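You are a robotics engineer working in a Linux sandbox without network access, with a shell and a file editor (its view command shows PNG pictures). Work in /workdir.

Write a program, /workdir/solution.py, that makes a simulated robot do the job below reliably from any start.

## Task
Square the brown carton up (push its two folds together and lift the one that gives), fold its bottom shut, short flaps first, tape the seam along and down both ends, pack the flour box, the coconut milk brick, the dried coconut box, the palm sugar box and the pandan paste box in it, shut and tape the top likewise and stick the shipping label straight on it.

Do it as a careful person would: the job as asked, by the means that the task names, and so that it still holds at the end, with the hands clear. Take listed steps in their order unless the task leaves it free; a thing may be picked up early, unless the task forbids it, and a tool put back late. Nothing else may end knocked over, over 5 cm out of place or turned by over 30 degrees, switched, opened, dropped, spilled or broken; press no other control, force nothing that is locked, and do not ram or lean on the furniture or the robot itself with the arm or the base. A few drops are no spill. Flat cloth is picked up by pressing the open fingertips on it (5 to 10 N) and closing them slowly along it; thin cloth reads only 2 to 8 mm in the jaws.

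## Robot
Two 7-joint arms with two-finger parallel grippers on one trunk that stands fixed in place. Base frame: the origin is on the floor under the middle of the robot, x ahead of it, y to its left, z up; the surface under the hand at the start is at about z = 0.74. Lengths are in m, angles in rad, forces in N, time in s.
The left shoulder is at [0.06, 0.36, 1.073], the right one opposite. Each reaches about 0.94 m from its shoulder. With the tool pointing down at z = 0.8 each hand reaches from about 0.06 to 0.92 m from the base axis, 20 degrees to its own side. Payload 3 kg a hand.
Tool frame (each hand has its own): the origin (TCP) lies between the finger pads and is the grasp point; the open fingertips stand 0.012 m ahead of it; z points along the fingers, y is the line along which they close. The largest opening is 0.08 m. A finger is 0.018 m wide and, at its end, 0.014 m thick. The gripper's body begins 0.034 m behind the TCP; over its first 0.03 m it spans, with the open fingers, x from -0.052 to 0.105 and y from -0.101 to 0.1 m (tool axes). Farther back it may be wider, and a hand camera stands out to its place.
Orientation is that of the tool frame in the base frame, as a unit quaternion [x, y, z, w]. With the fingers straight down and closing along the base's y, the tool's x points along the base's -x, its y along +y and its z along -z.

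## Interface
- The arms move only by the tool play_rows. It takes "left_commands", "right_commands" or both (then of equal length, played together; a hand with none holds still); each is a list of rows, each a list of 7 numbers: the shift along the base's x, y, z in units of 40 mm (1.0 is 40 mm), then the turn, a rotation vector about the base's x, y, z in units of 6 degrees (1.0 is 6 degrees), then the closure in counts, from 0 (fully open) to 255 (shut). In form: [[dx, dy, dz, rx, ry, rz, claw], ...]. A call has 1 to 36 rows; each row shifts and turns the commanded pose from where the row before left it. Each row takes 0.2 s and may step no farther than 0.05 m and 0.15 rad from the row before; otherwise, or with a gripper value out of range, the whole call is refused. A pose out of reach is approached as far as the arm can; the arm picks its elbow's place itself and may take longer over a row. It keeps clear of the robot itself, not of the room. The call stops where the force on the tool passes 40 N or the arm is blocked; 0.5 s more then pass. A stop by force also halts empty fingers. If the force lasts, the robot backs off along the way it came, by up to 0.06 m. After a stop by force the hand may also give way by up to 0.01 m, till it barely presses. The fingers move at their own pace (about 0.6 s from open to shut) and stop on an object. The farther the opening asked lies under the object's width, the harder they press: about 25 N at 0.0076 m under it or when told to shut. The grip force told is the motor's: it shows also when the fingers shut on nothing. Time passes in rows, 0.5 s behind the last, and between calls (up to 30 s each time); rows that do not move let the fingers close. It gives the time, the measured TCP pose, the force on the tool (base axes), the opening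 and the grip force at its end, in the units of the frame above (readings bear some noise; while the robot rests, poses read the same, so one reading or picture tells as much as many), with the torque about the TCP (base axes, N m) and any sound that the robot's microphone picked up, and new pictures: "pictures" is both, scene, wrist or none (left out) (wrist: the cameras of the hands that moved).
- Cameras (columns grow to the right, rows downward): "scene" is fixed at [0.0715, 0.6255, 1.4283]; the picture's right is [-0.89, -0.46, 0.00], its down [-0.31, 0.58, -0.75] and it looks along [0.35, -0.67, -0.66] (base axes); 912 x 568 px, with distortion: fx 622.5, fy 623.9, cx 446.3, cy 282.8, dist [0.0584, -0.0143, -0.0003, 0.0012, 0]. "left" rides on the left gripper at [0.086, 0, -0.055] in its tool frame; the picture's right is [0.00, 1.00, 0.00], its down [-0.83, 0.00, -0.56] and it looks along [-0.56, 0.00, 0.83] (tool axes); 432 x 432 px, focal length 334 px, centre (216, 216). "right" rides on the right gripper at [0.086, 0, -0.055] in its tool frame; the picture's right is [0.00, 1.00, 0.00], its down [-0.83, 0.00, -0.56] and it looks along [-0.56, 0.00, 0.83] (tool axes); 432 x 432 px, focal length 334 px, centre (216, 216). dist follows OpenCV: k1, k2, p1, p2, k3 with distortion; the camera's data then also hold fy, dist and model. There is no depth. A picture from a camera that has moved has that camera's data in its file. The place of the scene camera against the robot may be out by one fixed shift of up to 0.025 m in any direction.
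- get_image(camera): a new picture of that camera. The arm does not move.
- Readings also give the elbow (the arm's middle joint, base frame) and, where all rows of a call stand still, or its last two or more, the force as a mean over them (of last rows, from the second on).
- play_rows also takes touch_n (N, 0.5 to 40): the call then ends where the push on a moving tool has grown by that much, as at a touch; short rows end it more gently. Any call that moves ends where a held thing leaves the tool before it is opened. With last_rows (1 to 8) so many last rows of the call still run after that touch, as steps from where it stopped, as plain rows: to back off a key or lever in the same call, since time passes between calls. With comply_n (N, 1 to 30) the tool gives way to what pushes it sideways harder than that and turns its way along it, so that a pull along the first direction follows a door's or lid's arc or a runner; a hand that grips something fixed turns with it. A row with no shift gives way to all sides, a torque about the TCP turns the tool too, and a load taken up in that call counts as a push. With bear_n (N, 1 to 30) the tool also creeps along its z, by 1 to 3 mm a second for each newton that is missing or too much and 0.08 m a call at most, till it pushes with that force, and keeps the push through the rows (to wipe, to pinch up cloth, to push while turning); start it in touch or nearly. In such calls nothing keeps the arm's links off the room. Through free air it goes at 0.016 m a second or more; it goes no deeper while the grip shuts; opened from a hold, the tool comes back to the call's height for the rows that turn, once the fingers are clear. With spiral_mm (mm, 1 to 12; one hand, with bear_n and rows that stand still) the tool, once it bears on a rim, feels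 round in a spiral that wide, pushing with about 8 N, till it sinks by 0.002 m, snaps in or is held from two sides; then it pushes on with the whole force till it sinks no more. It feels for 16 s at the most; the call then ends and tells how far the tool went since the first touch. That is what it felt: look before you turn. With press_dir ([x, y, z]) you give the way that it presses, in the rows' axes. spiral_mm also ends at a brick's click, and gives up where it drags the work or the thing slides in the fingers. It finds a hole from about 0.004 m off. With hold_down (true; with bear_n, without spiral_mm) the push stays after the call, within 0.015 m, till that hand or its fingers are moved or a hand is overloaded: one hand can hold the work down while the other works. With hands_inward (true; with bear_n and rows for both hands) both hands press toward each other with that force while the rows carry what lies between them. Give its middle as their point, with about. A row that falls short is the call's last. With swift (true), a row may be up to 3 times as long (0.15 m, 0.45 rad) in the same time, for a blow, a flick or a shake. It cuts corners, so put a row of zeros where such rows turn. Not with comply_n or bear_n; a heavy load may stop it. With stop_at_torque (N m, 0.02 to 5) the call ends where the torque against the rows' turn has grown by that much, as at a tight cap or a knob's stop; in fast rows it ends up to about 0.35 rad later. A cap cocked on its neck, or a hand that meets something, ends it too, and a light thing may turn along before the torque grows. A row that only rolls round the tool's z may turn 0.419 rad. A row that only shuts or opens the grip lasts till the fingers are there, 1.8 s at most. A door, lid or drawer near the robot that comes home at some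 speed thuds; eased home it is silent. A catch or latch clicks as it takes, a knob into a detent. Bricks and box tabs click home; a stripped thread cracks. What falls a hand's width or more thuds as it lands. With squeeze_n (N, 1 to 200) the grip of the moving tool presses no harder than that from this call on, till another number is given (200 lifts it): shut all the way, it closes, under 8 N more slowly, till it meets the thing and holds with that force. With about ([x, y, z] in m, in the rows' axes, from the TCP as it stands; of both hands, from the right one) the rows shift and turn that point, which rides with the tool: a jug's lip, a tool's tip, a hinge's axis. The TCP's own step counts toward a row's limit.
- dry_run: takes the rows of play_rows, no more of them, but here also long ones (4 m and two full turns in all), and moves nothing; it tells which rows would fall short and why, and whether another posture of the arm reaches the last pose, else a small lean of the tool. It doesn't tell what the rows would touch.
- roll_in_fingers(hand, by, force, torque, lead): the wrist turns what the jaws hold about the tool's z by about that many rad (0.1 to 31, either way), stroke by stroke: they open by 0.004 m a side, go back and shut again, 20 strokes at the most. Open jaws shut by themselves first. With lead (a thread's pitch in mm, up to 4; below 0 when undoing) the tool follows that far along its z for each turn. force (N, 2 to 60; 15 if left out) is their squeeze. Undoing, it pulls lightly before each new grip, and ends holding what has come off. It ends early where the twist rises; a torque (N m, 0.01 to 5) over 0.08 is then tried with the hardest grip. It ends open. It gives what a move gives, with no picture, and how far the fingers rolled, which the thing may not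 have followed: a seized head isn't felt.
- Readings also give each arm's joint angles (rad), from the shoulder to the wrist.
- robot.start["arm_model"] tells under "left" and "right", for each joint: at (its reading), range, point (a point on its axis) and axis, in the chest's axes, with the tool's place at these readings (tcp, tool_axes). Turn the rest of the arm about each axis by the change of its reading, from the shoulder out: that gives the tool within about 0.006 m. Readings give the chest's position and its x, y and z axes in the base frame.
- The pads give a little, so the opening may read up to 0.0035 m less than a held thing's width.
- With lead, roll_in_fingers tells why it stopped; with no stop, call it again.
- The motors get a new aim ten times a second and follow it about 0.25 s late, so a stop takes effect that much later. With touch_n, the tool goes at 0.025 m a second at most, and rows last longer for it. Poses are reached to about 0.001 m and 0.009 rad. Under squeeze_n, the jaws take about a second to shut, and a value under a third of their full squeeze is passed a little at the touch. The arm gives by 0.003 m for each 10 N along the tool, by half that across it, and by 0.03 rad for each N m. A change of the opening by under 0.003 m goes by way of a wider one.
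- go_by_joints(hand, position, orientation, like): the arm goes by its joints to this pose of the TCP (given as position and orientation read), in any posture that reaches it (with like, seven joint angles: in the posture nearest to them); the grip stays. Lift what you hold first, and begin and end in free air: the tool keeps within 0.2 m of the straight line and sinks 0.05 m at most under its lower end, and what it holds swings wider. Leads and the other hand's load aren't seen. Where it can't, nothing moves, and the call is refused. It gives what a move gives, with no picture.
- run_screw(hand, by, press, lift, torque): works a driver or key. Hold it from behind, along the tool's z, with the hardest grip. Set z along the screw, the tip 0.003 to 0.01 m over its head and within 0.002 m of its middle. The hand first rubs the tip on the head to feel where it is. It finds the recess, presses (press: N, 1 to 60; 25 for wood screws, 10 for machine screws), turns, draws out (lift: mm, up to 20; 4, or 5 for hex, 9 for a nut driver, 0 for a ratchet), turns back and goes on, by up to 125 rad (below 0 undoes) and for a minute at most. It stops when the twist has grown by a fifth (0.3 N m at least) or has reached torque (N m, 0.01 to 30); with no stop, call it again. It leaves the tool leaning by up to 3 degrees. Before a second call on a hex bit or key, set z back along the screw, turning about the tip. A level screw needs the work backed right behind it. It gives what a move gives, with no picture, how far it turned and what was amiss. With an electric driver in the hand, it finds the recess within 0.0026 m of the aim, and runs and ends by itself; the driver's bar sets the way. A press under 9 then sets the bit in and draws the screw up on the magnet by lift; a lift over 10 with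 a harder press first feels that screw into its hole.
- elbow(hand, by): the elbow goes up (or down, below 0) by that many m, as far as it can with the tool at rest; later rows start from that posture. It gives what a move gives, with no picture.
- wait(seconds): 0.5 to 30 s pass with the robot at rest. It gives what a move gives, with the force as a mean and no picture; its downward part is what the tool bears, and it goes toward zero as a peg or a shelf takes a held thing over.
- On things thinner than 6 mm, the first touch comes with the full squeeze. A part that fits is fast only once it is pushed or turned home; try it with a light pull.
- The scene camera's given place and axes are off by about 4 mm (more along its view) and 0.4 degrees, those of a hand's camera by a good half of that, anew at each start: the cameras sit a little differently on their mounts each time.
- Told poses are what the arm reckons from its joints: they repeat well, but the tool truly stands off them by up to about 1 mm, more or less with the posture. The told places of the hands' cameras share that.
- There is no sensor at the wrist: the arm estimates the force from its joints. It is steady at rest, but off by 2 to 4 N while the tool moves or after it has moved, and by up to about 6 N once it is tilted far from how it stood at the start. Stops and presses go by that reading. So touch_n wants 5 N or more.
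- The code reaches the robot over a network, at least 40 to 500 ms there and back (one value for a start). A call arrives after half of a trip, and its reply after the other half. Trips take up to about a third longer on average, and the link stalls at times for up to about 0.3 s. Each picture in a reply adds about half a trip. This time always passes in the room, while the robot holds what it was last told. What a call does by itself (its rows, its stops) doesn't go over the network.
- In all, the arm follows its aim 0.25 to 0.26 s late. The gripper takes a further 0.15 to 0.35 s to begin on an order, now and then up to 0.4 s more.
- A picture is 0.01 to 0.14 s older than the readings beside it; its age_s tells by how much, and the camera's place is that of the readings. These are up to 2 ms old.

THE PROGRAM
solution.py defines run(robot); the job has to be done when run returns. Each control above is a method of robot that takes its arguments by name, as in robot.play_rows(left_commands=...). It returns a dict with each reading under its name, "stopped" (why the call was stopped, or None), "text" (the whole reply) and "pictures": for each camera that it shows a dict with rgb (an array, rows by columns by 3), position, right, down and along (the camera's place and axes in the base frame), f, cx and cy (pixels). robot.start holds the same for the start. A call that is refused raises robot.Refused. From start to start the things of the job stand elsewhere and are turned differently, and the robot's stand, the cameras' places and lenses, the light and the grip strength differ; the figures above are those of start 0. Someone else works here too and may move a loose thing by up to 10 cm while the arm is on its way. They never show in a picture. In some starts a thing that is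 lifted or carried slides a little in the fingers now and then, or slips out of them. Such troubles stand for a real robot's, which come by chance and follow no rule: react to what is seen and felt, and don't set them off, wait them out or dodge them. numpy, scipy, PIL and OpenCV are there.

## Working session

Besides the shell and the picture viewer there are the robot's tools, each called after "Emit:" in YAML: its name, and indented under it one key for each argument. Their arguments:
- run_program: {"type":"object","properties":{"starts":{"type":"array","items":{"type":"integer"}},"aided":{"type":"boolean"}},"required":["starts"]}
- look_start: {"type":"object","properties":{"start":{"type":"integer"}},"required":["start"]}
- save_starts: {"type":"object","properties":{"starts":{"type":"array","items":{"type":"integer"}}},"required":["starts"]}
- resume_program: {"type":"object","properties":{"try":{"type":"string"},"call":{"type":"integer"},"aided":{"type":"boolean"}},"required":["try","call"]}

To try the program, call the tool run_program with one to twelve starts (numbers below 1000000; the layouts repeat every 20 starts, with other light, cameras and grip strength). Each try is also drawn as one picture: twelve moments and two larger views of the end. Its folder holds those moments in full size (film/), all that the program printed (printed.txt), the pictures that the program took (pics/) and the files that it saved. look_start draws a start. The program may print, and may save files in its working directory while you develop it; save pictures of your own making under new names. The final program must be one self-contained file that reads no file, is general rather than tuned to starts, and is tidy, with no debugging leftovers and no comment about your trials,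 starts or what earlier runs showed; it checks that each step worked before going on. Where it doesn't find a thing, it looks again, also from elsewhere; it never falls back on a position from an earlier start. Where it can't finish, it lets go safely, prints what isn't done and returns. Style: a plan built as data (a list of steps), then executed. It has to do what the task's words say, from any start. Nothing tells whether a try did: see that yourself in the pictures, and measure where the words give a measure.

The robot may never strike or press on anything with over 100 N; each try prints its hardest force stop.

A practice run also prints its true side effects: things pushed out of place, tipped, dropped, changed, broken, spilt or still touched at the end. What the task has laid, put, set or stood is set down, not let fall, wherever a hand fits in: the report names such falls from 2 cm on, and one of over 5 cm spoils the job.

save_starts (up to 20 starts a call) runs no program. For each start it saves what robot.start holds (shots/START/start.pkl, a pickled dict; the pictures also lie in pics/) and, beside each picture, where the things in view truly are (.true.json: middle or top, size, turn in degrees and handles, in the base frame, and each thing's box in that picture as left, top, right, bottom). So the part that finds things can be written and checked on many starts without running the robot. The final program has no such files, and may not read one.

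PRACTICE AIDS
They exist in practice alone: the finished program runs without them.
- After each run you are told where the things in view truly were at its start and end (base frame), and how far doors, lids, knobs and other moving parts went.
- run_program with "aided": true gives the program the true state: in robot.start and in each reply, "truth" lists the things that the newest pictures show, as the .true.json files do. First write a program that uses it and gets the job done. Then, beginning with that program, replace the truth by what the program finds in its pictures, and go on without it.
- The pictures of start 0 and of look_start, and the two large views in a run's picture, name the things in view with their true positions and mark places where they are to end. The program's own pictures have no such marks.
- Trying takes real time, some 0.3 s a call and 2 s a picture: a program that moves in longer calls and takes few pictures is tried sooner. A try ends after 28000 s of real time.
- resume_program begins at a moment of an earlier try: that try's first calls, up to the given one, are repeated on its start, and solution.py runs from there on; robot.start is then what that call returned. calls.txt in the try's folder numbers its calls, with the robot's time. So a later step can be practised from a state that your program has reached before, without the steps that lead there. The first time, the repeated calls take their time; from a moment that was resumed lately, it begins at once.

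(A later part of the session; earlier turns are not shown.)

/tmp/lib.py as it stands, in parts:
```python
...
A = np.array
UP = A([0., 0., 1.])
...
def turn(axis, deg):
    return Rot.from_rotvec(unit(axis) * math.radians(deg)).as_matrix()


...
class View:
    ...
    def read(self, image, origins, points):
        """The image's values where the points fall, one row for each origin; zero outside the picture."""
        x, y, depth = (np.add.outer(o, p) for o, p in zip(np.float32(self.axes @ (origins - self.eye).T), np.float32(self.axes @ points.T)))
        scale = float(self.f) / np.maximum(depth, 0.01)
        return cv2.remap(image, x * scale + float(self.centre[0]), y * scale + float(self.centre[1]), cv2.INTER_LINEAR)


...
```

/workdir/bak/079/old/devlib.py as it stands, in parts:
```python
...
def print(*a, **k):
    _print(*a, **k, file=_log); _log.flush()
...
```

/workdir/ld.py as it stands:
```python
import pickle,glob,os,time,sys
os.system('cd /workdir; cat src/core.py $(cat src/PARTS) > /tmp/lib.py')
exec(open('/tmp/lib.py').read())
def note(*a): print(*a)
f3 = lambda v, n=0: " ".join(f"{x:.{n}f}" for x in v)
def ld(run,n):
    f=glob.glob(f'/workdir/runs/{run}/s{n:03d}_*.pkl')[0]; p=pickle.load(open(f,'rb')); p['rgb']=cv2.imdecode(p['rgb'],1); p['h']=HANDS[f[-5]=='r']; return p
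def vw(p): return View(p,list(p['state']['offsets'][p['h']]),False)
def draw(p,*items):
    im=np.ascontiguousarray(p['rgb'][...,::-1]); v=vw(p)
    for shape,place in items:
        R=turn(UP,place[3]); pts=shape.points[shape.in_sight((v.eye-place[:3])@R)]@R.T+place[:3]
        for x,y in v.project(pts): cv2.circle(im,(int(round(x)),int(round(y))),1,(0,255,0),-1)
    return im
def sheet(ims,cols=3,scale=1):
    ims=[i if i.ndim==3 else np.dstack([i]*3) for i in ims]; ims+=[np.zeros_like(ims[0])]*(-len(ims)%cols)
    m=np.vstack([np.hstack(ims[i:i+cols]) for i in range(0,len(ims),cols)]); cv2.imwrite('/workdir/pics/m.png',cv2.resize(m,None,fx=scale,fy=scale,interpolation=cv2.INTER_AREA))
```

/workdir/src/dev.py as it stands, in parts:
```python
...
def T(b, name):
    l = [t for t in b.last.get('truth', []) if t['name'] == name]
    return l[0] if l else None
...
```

```bash
cd /workdir; cat src/carton.py; sed -n 1,75p runs/079_start21/log.txt | cut -c1-190
```

```text
SQUARING_SHIFT = 0.085                        # the carton slides this far to the right as it rises, away from the boxes
RESTING = (65, 49)                            # where folded short and long flaps spring back to
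FOLD_FORCE = 27                               # on the flat carton's folds, to make one of them give
CLAMP_OPENING, CLAMP_FORCE, CLAMP_FORCE_PER_BOX = 0.03, 12, 1.3
# Holds of the carton: how far the hands are spun about its length at the start and at the end, and the spot that they press on.
ONTO_TOP, ONTO_SIDE, ONTO_BOTTOM = ((0, -90), (-0.014, 0.02)), ((-90, 0), (-0.022, 0.02)), ((-90, 0), (0.033, 0.06))
BOTTOM_UP, TOP_UP = ((-25, -25), (-0.014, 0)), ((-25, -25), (0.028, 0))


def left_stop(c, u, a):
    """The left hand as a stop behind the lower left fold, while the end walls stand at a degrees."""
    lean, high = np.interp(a, [85, 106], [8, 17]), np.interp(a, [80, 106], [0, 0.011])
    R, heel = tool(u * sd(lean) - UP * cd(lean), -u), A([-0.009, 0, TIP])
    body = [R @ ([-0.052, 0, z] - heel) for z in (-0.05, -0.088)]
    along = min(0, *((q[2] + high) * cd(a) / sd(a) - q @ u for q in body))
    return c + u * (along - LENGTH / 2 - 0.004) + UP * (high + 0.004) - R @ heel, R


def vee(c, u, a, out=0., lift=0., gap=0.034):
    """The right hand with the upper right fold between its fingertips."""
    slope, mid = max(a / 2, 40), u * cd(a / 2) + UP * sd(a / 2)
    wall, axis = u * cd(a) + UP * sd(a), u * cd(slope) + UP * sd(slope)
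    fold = c + u * LENGTH / 2 + UP * BOARD + wall * WIDTH + mid * BOARD / sd(a / 2)
    tips = fold - (u * cd(a - slope) + wall * cd(slope)) * gap / 2 / sd(a)
    return tips + axis * (TIP + out) + UP * lift, tool(-axis, np.cross(u, UP)), claw(gap)


def clamp(centre, yaw, roll, spin, grip, gap, lean=45):
    """Both hands against the end walls; grip: the spot on them, toward the top and toward the wall that was uppermost."""
    u = heading(yaw)
    at = centre + turn(u, roll) @ (heading(yaw + 90) * grip[0] + UP * grip[1])
    return {h: (at + s * u * (LENGTH / 2 + BOARD + 0.0143 + gap), turn(u, spin) @ tool(-s * u * sd(lean) - UP * cd(lean), s * u),
                claw(CLAMP_OPENING)) for h, s in SIDES}


def flap_push(rim, u, side, angle, clear=0.):
    """Shut fingers on a long flap (side -1 near, +1 far) that stands at this angle."""
    w = np.cross(UP, u) * side
    azimuth, lean = (np.interp(angle, [0, 60], [-78, -50]), 40) if side > 0 else (-70, 25)
    ahead = turn(UP, azimuth) @ -w
    R = tool(ahead * sd(lean) - UP * cd(lean), -ahead)
    up, out = UP * cd(angle) - w * sd(angle), w * cd(angle) + UP * sd(angle)
    point = rim + w * WIDTH / 2 + u * side * 0.04 + up * np.interp(angle, [20, 70, 90], [0.072, 0.042, 0.034]) + out * (BOARD + clear)
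    foremost = min(R @ A([x, y, 0]) @ out for x in (-0.008, 0.008) for y in (-0.014, 0.014))
    return point - R[:, 2] * TIP - out * foremost, R, 255


class Folder(Bench):
    """Squares, turns and folds the carton."""

    def both(self, poses, **options):
        return self.path(**{h: [pose[h] for pose in poses] for h in HANDS}, **options)

    def inward_force(self, u):
        return (self.force('right') - self.force('left')) @ u / 2

    def base(self):
        c, u, _ = self.carton()
        return A([*c[:2], TABLE]), u

    def measure_shear(self, angles, reach=0.02):
        """The right camera looks into the carton's open end to see how far its end walls have risen."""
        c, u = self.base()
        target = c + u * 0.07 + UP * 0.07
        views = self.look(right=view_pose(target + np.cross(u, UP) * 0.2 + UP * 0.27, target, -u))
        found = [(*fit(views, carton_shape(0, a), self.places['carton'], reach, 5, starts=1), a) for a in angles]
        self.places['carton'], score, self.shear = max(found, key=lambda f: f[1] + 0.03 * (f[2] == 90))
        note('   shear', self.shear, ' '.join(f'{f[1]:.2f}' for f in found))  #dev
        self.places['carton'] = vouch(self, 'carton', self.places['carton'], score, 0.004)  #dev

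    def push_folds_together(self):
        """Pushes the folds together, lifts the right one and swings the end walls past upright."""
        if self.troubled:
            self.measure_shear([2, *range(10, 80, 4)], 0.06)
            if self.shear > 20:
                return
        for _ in range(3):
            c, u = self.base()
            if self.match_carton(self.look(**{h: (c + u * (0.085 + s * 0.16) + UP * 0.25, tool(-UP, s * u)) for h, s in SIDES})) < 0.03:
                break
        c, u = self.base()
        z = u * sd(8) - UP * cd(8)
        beside = {'left': c - u * (LENGTH / 2 + 0.013) + UP * 0.003, 'right': c + u * (LENGTH / 2 + WIDTH + 0.015) + UP * 0.005}

        def hands(inward, up, clearing=0.):
            return {h: (beside[h] - s * u * inward - u * clearing * (s < 0) + UP * up - z * TIP, tool(z, s * u), 110) for h, s in SIDES}

        self.both([hands(0.02, 0.1), hands(0.02, 0.03)])
        self.both([hands(0.02, 0.015), hands(0, 0.015, 0.008), hands(0, 0.012), hands(0, 0)], step=0.004, hold=1)
        show(self, 'beside')  #dev
        require(self.by('right', -u * 0.03, step=0.002, touch_n=7), 'the folds were not where they were seen')
        fold = self.p['right'] + self.R['right'] @ A([-0.009, 0, 0.006]) - u * 0.003
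        show(self, 'touch')  #dev
        self.by('right', -u * 0.005, step=0.002)
        self.by('right', UP * 0.012, step=0.003)
        for _ in range(4):
            missing = FOLD_FORCE + 5 * self.troubled - self.inward_force(u)
            if missing < 2:
                break
            self.by('right', -u * min(missing * 0.0008, 0.012), step=0.002, hold=2)
        show(self, 'given')  #dev
        require(missing < FOLD_FORCE / 3, 'the folds are not between the hands')

        def swing(a, shift, most):
            lean = np.interp(a, [10, 60, 120], [-8, -5, 0])
            Ra = tool(-u * sd(lean) - UP * cd(lean), u)
            contact = A([-0.009, 0, np.interp(most, [75, 103], [0.006, -0.008])])
            at = fold + u * (shift + WIDTH * (cd(a) - cd(2))) + UP * WIDTH * (sd(a) - sd(2))
            return {'left': left_stop(c + u * shift, u, a), 'right': (at - Ra @ contact, Ra)}

        self.both([swing(a, np.interp(a, [61, 91], [0, SQUARING_SHIFT]), a) for a in range(13, 107, 3)], hold=1)
        show(self, 'risen')  #dev
        self.wait(20)
        self.both([swing(a, SQUARING_SHIFT, 106) for a in range(103, 38, -3)])
        self.by('right', u * 0.03 + UP * 0.07)
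        self.places['carton'] = self.places['carton'] + [*(u * SQUARING_SHIFT), 0]
        self.shear = 55
        self.measure_shear([2, 15, *range(30, 80, 4)])
        require(self.shear > 20, 'the carton has stayed flat')

    def set_square(self):
        """Takes the raised fold between the fingertips and bends the creases well past square, so that they stay."""
        c, u = self.base()

        def swing(start, end, lift, with_stop):
            angles = list(np.linspace(start, end, int(abs(end - start) / 3) + 2)[1:])
            while angles:
                try:
                    return self.path(right=[vee(c, u, a, 0, lift(a)) for a in angles],
                                     left=[left_stop(c, u, a) for a in angles] if with_stop else None)
                except Slipped:                       # the fold shifts between the fingertips, which do not grip it
                    angles = angles[1 + int(np.argmin([np.linalg.norm(vee(c, u, a)[0] - self.p['right']) for a in angles])):]

        if self.troubled:
            self.measure_shear([*range(22, 86, 4), 90], 0.06)
            c, u = self.base()
        stop, R = left_stop(c, u, self.shear)
        if np.linalg.norm(self.p['left'] - stop) > 0.04:
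            self.travel(110, left=(stop - u * 0.02 + UP * 0.05, R))
        self.path(left=[(stop, R)], right=[vee(c, u, self.shear, 0.1, 0.04), vee(c, u, self.shear, 0.05)], step=0.03)
        self.go('right', *vee(c, u, self.shear, 0.002), step=0.01)
        show(self, 'vee')  #dev
        swing(self.shear, 108, lambda a: np.interp(a, [96, 108], [0.002, 0]), True)
        show(self, '112')  #dev
        self.by('left', -u * 0.02 + UP * 0.03, step=0.01)
        self.path(left=[(self.p['left'] - u * 0.03 + UP * 0.12, None), (c - u * 0.18 + UP * 0.3 + [0.03, 0, 0], tool(-UP, -u))])
        swing(108, 133, lambda a: 0, False)
        show(self, '133')  #dev
        self.wait(30)
        swing(133, 82, lambda a: np.interp(a, [85, 105], [0.012, 0]), False)
        self.go('right', *vee(c, u, 82, 0.06, 0.012))
        self.measure_shear([*range(50, 86, 5), 90])
        require(self.shear >= 85, 'the carton does not stay square')
        self.shear = 90

    def free_spot(self, yaw, roll, hands, nearest, merit):
        """The handiest spot for the carton that leaves room for it and for hands at these poses, given about the origin."""
        deep = WIDTH + 2 * BOARD if roll else 2 * (RIM + FLAP)
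        floor = UP * (TABLE + 0.003), LENGTH + 2 * BOARD, deep
        footprint = A(spread(*floor, rim=True) + spread(*floor)[::5]) @ turn(UP, yaw).T
        hulls = np.vstack([hand_hull(pose, CLAMP_OPENING) for pose in hands])
        nearest = max(nearest, self.front + 0.115)
        spots = A([(x, y, 0) for x in np.arange(nearest, max(nearest, self.front + 0.19) + 0.005, 0.01) for y in np.arange(-0.2, 0.06, 0.01)])
        below, beside = (self.room(spots[:, None] + points, self.blocks(['carton'])) for points in (footprint, hulls))
        room = 2 * np.minimum(np.minimum(below, beside), 0.012) + 2 * np.minimum(below, 0.008)
        best = (room + merit(spots) - 0.6 * np.sum((spots[:, :2] - HANDY) ** 2, axis=1)).argmax()
        note('   spot', f3(spots[best, :2] * 1000), 'room', f'{below[best] * 1000:.0f}/{beside[best] * 1000:.0f}')  #dev
        return spots[best]

    def move_carton(self, yaw, roll, hold, next_hold, nearest, merit=lambda spots: 0):
        """Clamps the carton between the hands, lifts it, turns it to this yaw and roll and sets it down on a free spot."""
        spins, grip = hold
        turning = spins[0] != spins[1]
        self.measure_carton({self.roll, self.rolled_from, roll} if self.troubled and turning else ())
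        if turning and self.roll == roll:
            return
        start, from_yaw, from_roll = self.carton()[0], self.places['carton'][3], self.roll
        end = UP * (TABLE + STAND[roll] + 0.0005)
        hands = [*clamp(end, yaw, roll, spins[1], grip, 0.014).values(), *clamp(end, yaw, roll, next_hold[0][0], next_hold[1], 0.014).values()]
        end = end + self.free_spot(yaw, roll, hands, nearest, merit)
        if not turning and np.linalg.norm(end - start) < 0.012 and abs(yaw - from_yaw) < 3:
            return
        high = TABLE + 0.185 if turning else start[2] + (0.047 if len(self.packed) < len(BOXES) else 0.015)

        def at(k, z, gap, spun=1., lean=45):
            centre, spin = A([*(start + (end - start) * k)[:2], z]), np.interp(k, [0, 1], spins) * spun
            return clamp(centre, from_yaw + (yaw - from_yaw) * k, from_roll + (roll - from_roll) * k, spin, grip, gap, lean)

        def way_in(k, z):
            """Upright hands come down beside the carton and lean only then, under the shelf."""
            return [at(k, z + 0.16, 0.05, 0, 0), at(k, z + 0.05, 0.04, 0, 15), at(k, z + 0.04, 0.03, 0.3), at(k, z + 0.025, 0.018), at(k, z, 0.012)]

        for spins in [spins] if turning else [(spin, spin) for spin in (spins[0], spins[0] / 2, 0)]:
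            poses = [*way_in(0, start[2]), at(0, high, 0), at(1, high, 0), *way_in(1, end[2])[:0:-1]]
            if self.reaches(**{h: [pose[h] for pose in poses] for h in HANDS}):
                break
        note('   spins', spins)  #dev
        self.both(way_in(0, start[2]))
        gap = -0.003
        for _ in range(4):
            self.both([at(0, start[2], gap)], step=0.004, hold=3)
            missing = CLAMP_FORCE + CLAMP_FORCE_PER_BOX * len(self.packed) - self.inward_force(heading(from_yaw))
            if missing < 2:
                break
            gap -= min(missing * 0.0003, 0.002)
        show(self, f'clamp {gap*1000:.1f}')  #dev
        require(self.inward_force(heading(from_yaw)) > CLAMP_FORCE / 2, 'the carton is not between the hands')
        self.both([at(0, high, gap)], step=0.02)
        self.both([at(k, high, gap) for k in np.linspace(0, 1, 19)[1:]] + [at(1, min(high, end[2] + 0.025), gap)], step=0.02)
        show(self, 'turned')  #dev
        self.rolled_from, self.roll, self.places['carton'] = from_roll, roll, A([*end[:2], TABLE, yaw])
        self.both([at(1, end[2], gap)], step=0.004, hold=2, touch_n=12)
        show(self, 'down')  #dev
        self.path(**{h: [(self.p[h] + s * heading(yaw) * 0.01, None)] for h, s in SIDES}, step=0.002)
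        self.both(way_in(1, end[2])[-2::-1], step=0.03)

    def check_flaps(self, pair):
        """Sees whether the short (0) or the long (1) flaps have stayed folded."""
        angles, scores = self.flaps[self.roll > 0], {}
        angles[pair] = RESTING[pair]
        views = self.measure_carton()
        for angles[pair] in (0, RESTING[pair] - 10, RESTING[pair], RESTING[pair] + 10):
            scores[angles[pair]] = fit(views, self.shape('carton'), self.places['carton'], 0.004, 0, 0.002, 1)[1]
        note('   flaps', {k: round(v, 2) for k, v in scores.items()})  #dev
        angles[pair] = max(scores, key=scores.get)
        require(angles[pair] > 0, 'the flaps have not stayed folded')

    def fold_short_flaps(self, beyond):
        """Both hands fold the short flaps in from the ends, that many degrees past level, and hold them till they set."""
        self.measure_carton()
        c, u, _ = self.carton()

        def hands(inward, height, slope):
            poses = {}
            for h, s in SIDES:
                R = tool(-s * u * cd(slope) - UP * sd(slope), -UP)
                poses[h] = c + s * u * (LENGTH / 2 - inward) + UP * (SHORT_RIM + height) - R @ A([0.009, 0, TIP]), R, claw(0.03)
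            return poses

        self.both([hands(-0.07, 0.13, 35), hands(-0.04, 0.07, 25), hands(-0.02, 0.05, 25)])
        self.both([hands(0.012, 0.046, 25), hands(0.028, 0.032, 25), hands(0.028, BOARD, 25)], step=0.006)
        self.both([hands(0.028 * cd(a) + BOARD * sd(a), BOARD * cd(a) - 0.028 * sd(a), max(25, a + 3)) for a in (beyond / 2, beyond)], step=0.003)
        show(self, 'tucked')  #dev
        self.wait(15)
        self.both([hands(0.025, 0.01, 30), hands(0, 0.06, 25)], step=0.01)
        self.both([hands(-0.06, 0.14, 40)])
        self.check_flaps(0)

    def fold_long_flaps(self):
        """The left hand holds both short flaps down until the far flap lies on them, then folds the near one."""
        self.measure_carton()
        c, u, far = self.carton()
        rim = c + UP * RIM
        hold = rim - far * 0.05 + UP * (TIP - 0.004)
        fold = [(a, 0.) for a in range(0, 91, 10)] + [(90, -0.002)]

        def push(side, angle, clear=0.):
            return flap_push(rim, u, side, angle, clear)

        self.path(right=[(push(1, 0, 0.04)[0] + UP * 0.07 + u * 0.12, turn(UP, 60) @ DOWN, 255)],
                  left=[(hold + far * 0.015 + UP * 0.14, tool(-UP, -far), 0)], squeeze_n=200)
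        self.go('left', hold + far * 0.015 + UP * 0.045, step=0.02)
        self.path(left=[(hold + far * 0.012 + UP * 0.028, None), (hold + far * 0.003 + UP * 0.015, None), (hold, None)], step=0.008, hold=1)
        show(self, 'straddle')  #dev
        self.path(right=[(None, push(1, 0)[1]), push(1, 0, 0.04), push(1, 0, 0.015)])
        self.path(right=[push(1, *w) for w in fold], step=0.008, hold=1)
        show(self, 'far shut')  #dev
        self.path(left=[(hold + far * 0.008 + UP * up - u * aside, None) for up, aside in ((0.02, 0), (0.06, 0), (0.11, 0.035))], step=0.02, roughly=True)
        self.path(left=[(push(-1, 0, 0.04)[0] + UP * 0.07, *push(-1, 0)[1:]), push(-1, 0, 0.015)])
        self.path(left=[push(-1, *w) for w in fold], step=0.008, hold=1)
        show(self, 'near shut')  #dev
        self.wait(20)
        self.path(**{h: [push(s, a) for a in (75, 60, 45, 35)] + [(push(s, 35, 0.03)[0] + UP * 0.06 + s * u * 0.1, None)] for h, s in SIDES}, step=0.015)
        self.check_flaps(1)
0 find everything #0 t=0 real=0
   carton 0.35 @ 394 -26 -77 err 1.3 1.6 -0.4  bW=178 lW=2 (s2)
front 0.25 back 0.688
   wooden pu 0.77 @ 450 428 -90 err -2.7 3.0 0.0 z 41 (s2)
   flour box 1.04 @ 436 189 25 err -3.9 1.3 -0.3 z 20 (s4)
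   coconut m 1.18 @ 405 328 54 err -3.3 0.7 0.2 z 18 (s4)
   dried coc 1.17 @ 615 -23 -64 err -2.4 2.1 -0.3 z 19 (s4)
   palm suga 0.91 @ 628 -247 1 err 4.1 -0.1 -0.2 z 17 (s4)
   pandan pa 0.96 @ 572 157 -13 err -3.8 1.9 0.4 z 17 (s4)
   gun 1.50 @ 369 -417 11 err 0.7 1.8 -0.4 z 29 (s4)
   label 1.34 @ 616 295 15 err -3.9 -0.4 -0.6 z 75 (s4)
1 push the folds together #6 t=7 real=16
   carton 0.51 @ 393 -26 -77 err 0.3 2.0 -0.4  bW=178 lW=2 rW=2 (s6)
  [beside] #11 |L 364 107 754 F -2 -1 2 w46 |R 460 -322 757 F -0 1 4 w46
STOPPED stopped in row 9 (right hand): the force on the tool changed by as much as was asked; the commanded pose now lies on the row's line, as far along as the tool got
  [touch] #12 |L 363 108 754 F -1 -0 1 w46 |R 458 -310 756 F -0 -2 -0 w46
  [given] #16 |L 360 117 754 F -6 25 5 w46 |R 455 -300 768 F 6 -29 2 w46
  [risen] #17 |L 371 72 762 F -2 2 0 w46 |R 429 -180 899 F 1 -4 3 w46
STOPPED stopped in row 14 (left hand): the force on the tool passed its limit at 40 N (the readings are from after the stop); the commanded pose is now the measured one
TROUBLE ['push_folds_together:944', 'both:882', 'path:170'] stopped in row 14 (left hand): the force on the tool passed its limit at 40 N (the readings are from after the stop); the commande
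  [trouble] #19 |L 380 34 754 F -1 -1 0 w46 |R 452 -284 895 F 1 0 -1 w46
   shear 2 0.20 0.19 0.18 0.17 0.18 0.18 0.14 0.14 0.16 0.14 0.14 0.08 0.17 0.06 0.18 0.16 0.11 0.10 0.06
   carton 0.20 @ 446 3 -78 err 32.3 119.2 -0.1 !!  bW=116 lW=64 (s7)
   carton 0.07 @ 470 24 -76  bW=116 lW=64 rW=64 (s9)
   carton 0.13 @ 531 -86 -79 err 116.8 29.9 -0.9 !!  bW=116 lW=64 rW=64 (s11)
TROUBLE ['push_folds_together:909', 'match_carton:811'] the carton is not to be seen from close by
  [trouble] #35 |L 392 140 1139 F 0 -0 0 w80 |R 391 -240 1139 F 0 2 0 w80
   shear 22 0.16 0.15 0.11 0.09 0.18 0.16 0.15 0.14 0.13 0.08 0.11 0.13 0.10 0.12 0.15 0.08 0.08 0.06 0.09
   carton 0.18 @ 519 -73 -78  bW=116 lW=64 (s12)
2 set the carton square #45 t=112 real=131
STOPPED stopped in row 13 (right hand): the force on the tool passed its limit at 40 N (the readings are from after the stop); the commanded pose is now the measured one
TROUBLE ['set_square:970', 'path:170'] stopped in row 13 (right hand): the force on the tool passed its limit at 40 N (the readings are from after the stop); the commanded pose is now the me
  [trouble] #47 |L 491 58 755 F -1 -1 -1 w46 |R 578 -339 846 F 1 4 -1 w34
   shear 38 0.14 0.14 0.13 0.13 0.16 0.07 0.11 0.08 0.08 0.10 0.11 0.10 0.11 0.08 0.05 0.06 0.05
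   carton 0.16 @ 460 -16 -79 err 46.2 100.5 -0.5 !!  bW=116 lW=64 (s13)
  [vee] #60 |L 433 117 755 F -0 -2 -1 w46 |R 506 -242 848 F -1 3 -1 w34
  [112] #61 |L 423 168 764 F -1 -1 -0 w46 |R 475 -84 910 F 0 2 3 w34
  [133] #64 |L 453 161 1040 F -1 0 1 w46 |R 462 -23 876 F -0 3 3 w34
   shear 90 0.04 0.03 0.04 0.04 0.04 0.03 0.06 0.04 0.06
   carton 0.06 @ 439 -16 -88 err 67.3 30.2 -15.4 !! z 89 up -0.00 res 3 bW=93 lW=87 rW=87 bT=2 (s14)
3 turn it bottom up #69 t=203 real=218
   carton 0.43 @ 372 -48 -73 err 0.7 -1.3 -0.3 z 89 up -0.00 res 3 bW=93 lW=87 rW=87 bT=2 (s16)
   carton 0.41 @ 372 -48 -72 err 0.1 -1.3 -0.1 z 89 up -0.00 res 3 bW=93 lW=87 rW=87 bT=2 (s18)
   spot 440 -50 room 40/14
   spins (0, -90)
  [clamp -4.7] #79 |L 316 80 848 F -7 10 3 w30 j4:0.15 |R 402 -184 848 F 3 -9 -2 w30
  [turned] #81 |L 461 88 915 F -2 9 -0 w30 |R 462 -188 915 F 1 -9 -1 w30
  [down] #82 |L 460 88 892 F -2 10 7 w30 |R 462 -188 891 F 1 -9 1 w30
4 fold the short bottom flaps #84 t=234 real=253
   carton 0.18 @ 465 -50 -100 z 136 up -1.00 res 13 bW=102 lW=78 rW=78 (s20)
STOPPED stopped in row 15 (right hand): the force on the tool passed its limit at 40 N (the readings are from after the stop); the commanded pose is now the measured one
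TROUBLE ['fold_short_flaps:1071', 'both:882', 'path:170'] stopped in row 15 (right hand): the force on the tool passed its limit at 40 N (the readings are from after the stop); the commanded
  [trouble] #89 |L 487 51 957 F -2 1 7 w30 |R 450 -149 954 F -2 -1 3 w31
   carton 0.14 @ 437 -30 -97 err -9.9 5.4 -4.0 !! z 136 up -1.00 res 6 bW=96 lW=84 rW=84 bB=-4 lB=31 rB=33 fB=-4 (s22)
   carton 0.08 @ 465 -50 -100 err 18.4 -14.8 -7.2 !! z 136 up -1.00 res 6 bW=96 lW=84 rW=84 bB=-4 lB=31 rB=33 fB=-4 (s24)
TROUBLE ['fold_short_flaps:1060', 'measure_carton:825', 'match_carton:811'] the carton is not to be seen from close by
  [trouble] #103 |L 392 139 1139 F -0 0 -0 w80 |R 392 -239 1139 F 0 2 0 w80
   carton 0.14 @ 437 -29 -97 err -10.2 5.8 -4.0 !! z 136 up -1.00 res 6 bW=96 lW=84 rW=84 bB=-4 lB=31 rB=33 fB=-4 (s26)
   carton 0.09 @ 465 -50 -100 err 18.4 -14.8 -7.2 !! z 136 up -1.00 res 6 bW=96 lW=84 rW=84 bB=-4 lB=31 rB=33 fB=-4 (s28)
TROUBLE ['fold_short_flaps:1060', 'measure_carton:825', 'match_carton:811'] the carton is not to be seen from close by
  [trouble] #117 |L 393 140 1139 F 0 -1 -0 w80 |R 392 -240 1139 F -0 2 -1 w80
   carton 0.16 @ 437 -29 -97 err -10.2 5.8 -4.0 !! z 136 up -1.00 res 6 bW=96 lW=84 rW=84 bB=-4 lB=31 rB=33 fB=-4 (s30)
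STOPPED stopped in row 5 (right hand): the force on the tool passed its limit at 45 N (the readings are from after the stop); the commanded pose is now the measured one
TROUBLE ['fold_short_flaps:1072', 'both:882', 'path:170'] stopped in row 5 (right hand): the force on the tool passed its limit at 45 N (the readings are from after the stop); the commanded 
  [trouble] #131 |L 452 70 945 F -4 -0 7 w30 |R 428 -126 945 F -0 3 2 w30
   carton 0.18 @ 440 -24 -96 err -6.8 5.5 -2.7 !! z 136 up -1.00 res 3 bW=93 lW=87 rW=87 bB=-4 lB=40 rB=45 fB=-4 (s32)
  [tucked] #145 |L 451 75 928 F -2 -4 7 w30 |R 429 -122 927 F -1 3 4 w30
   carton 0.22 @ 446 -25 -93 err -0.9 1.7 0.4 z 136 up -1.00 res 2 bW=92 lW=88 rW=88 bB=-4 lB=69 rB=67 fB=-4 (s34)
   flaps {0: np.float64(0.17), 55: np.float64(0.17), 65: np.float64(0.22), 75: np.float64(0.2)}
5 fold the long bottom flaps #151 t=376 real=410
  [straddle] #154 |L 397 -21 936 F 0 0 4 w80 |R 582 -200 1078 F -0 3 -0 w0
  [far shut] #156 |L 397 -20 936 F 1 0 2 w80 |R 499 -73 947 F -6 1 11 w0
  [near shut] #159 |L 400 24 948 F 3 -4 10 w0 |R 498 -73 946 F -4 2 8 w0
   carton 0.24 @ 445 -22 -105 err 1.0 4.8 -0.8 !! z 136 up -1.00 res 3 bW=88 lW=92 rW=92 bB=51 fB=50 (s36)
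   flaps {0: np.float64(0.08), 39: np.float64(0.12), 49: np.float64(0.24), 59: np.float64(0.13)}
```

```bash
cd /workdir; python3 - <<'EOF'
exec(open('/workdir/ld.py').read())
p=ld('079_start38',64); v=vw(p)
G=turn(UP,87)@turn([0,1,0],-4)@turn([1,0,0],180); o=A([0.612,-0.511,0.761])
def bp(px,z):
    d=v.axes.T@A([(px[0]-v.centre[0])/v.f,(px[1]-v.centre[1])/v.f,1]); e=G.T@(v.eye-o); d=G.T@d
    return np.round((e+d*(z-e[2])/d[2])*1000)
for px in [(211,179),(211,225),(293,231),(378,178),(373,168),(290,177)]: print(px,bp(px,-0.029))
for px in [(122,174),(122,186),(210,180),(210,193)]: print(px,bp(px,-0.012))
im=draw(p)[140:290,100:400]; cv2.imwrite('pics/m.png',cv2.resize(im,None,fx=3,fy=3,interpolation=cv2.INTER_CUBIC))
EOF
```

```text
(211, 179) [ 56. -16. -29.]
(211, 225) [ 58.  40. -29.]
(293, 231) [157.  39. -29.]
(378, 178) [243. -30. -29.]
(373, 168) [236. -41. -29.]
(290, 177) [146. -25. -29.]
(122, 174) [-56. -12. -12.]
(122, 186) [-57.   3. -12.]
(210, 180) [ 53. -12. -12.]
(210, 193) [ 54.   4. -12.]
```

View /workdir/pics/m.png

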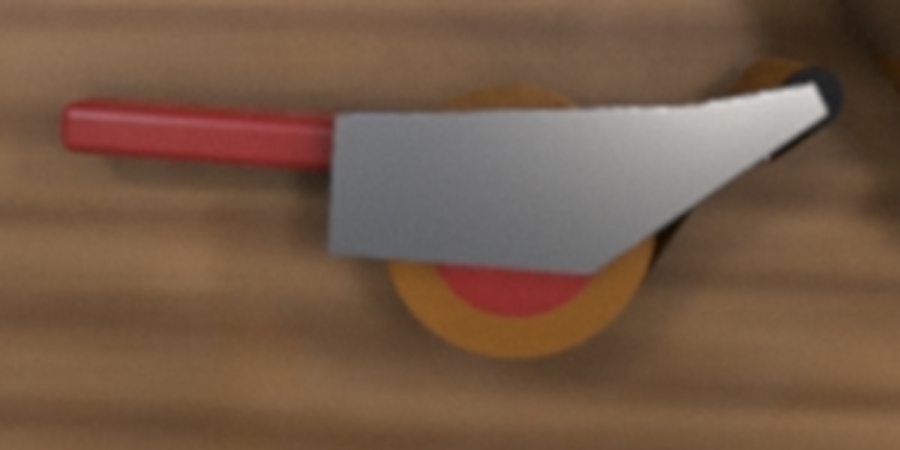

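```bash
cd /workdir; for f in runs/07[5-9]_*/log.txt; do awk -v f=$(basename $(dirname $f)) '/^   shear/{s=$2; getline; printf "%s:%s/%s%s ", f, s, $2, ($0 ~ /!!/ ? "!!" : "")}' $f; done | fold -w 200; echo; grep -h -A3 -E "^(3|4) " runs/079_*/log.txt | grep carton | grep -o "lW=[0-9]*" | sort | uniq -c; sed -n 18,22p runs/079_start21/calls.txt | cut -c1-300; cat runs/078_start115/printed.txt; cat runs/078_start108/printed.txt; python3 - <<'EOF'
exec(open('/workdir/ld.py').read())
ims=[draw(ld('079_start21',n)) for n in (7,12,13,14,19,20)]
sheet(ims,3)
EOF
```

```text
077_start11:54/0.50 077_start11:90/0.36 077_start12:54/0.42 077_start12:90/0.32 077_start17:54/0.40 077_start17:90/0.36 077_start24:54/0.40 077_start24:90/0.29 077_start40:54/0.52 077_start40:90/0.36 
077_start41:54/0.52 077_start41:90/0.39 077_start42:54/0.45 077_start42:90/0.32 077_start43:54/0.42 077_start43:90/0.38 077_start45:54/0.45 077_start45:90/0.40 077_start49:54/0.50 077_start49:90/0.39 
077_start53:54/0.55 077_start53:90/0.43 077_start59:54/0.57 077_start59:90/0.39 079_start103:54/0.50 079_start103:90/0.41 079_start107:54/0.38 079_start107:90/0.33 079_start108:54/0.40 079_start108:90
/0.36 079_start116:54/0.41 079_start116:90/0.33 079_start21:2/0.20!! 079_start21:22/0.18 079_start21:38/0.16!! 079_start21:90/0.06!! 079_start28:54/0.50 079_start28:90/0.42 079_start30:54/0.39 079_sta
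rt30:90/0.26 079_start35:54/0.45 079_start35:90/0.33 079_start36:54/0.50 079_start36:90/0.40 079_start38:54/0.38 079_start38:90/0.31 079_start44:54/0.44 079_start44:90/0.30 079_start48:54/0.48 079_sta
rt48:90/0.40 
      1 lW=78
      3 lW=87
      4 lW=88
18 60.9 s wait
19 64.3 s play_rows
20 65.3 s play_rows
21 68.2 s play_rows
22 69.2 s play_rows
push the folds together: stopped in row 18 (left hand): the force on the tool passed its limit at 40 N (the readings are from after the stop)
fold the short bottom flaps: stopped in row 4 (left hand): the force on the tool passed its limit at 44 N (the readings are from after the stop)
pack the flour box: something is in the way of the flour box
pack the flour box: something is in the way of the flour box
pack the flour box: something is in the way of the flour box
pack the dried coconut box: the right hand cannot get there
pack the dried coconut box: the right hand cannot get there
pack the dried coconut box: the right hand cannot get there
pack the dried coconut box: the right hand cannot get there
pack the dried coconut box: the right hand cannot get there
Not done: pack the dried coconut box; pack the palm sugar box; pack the pandan paste box; set it within easy reach; fold the short top flaps; fold the long top flaps; swing it round for the gun; tape the top; stick the label on; take the hands away
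```

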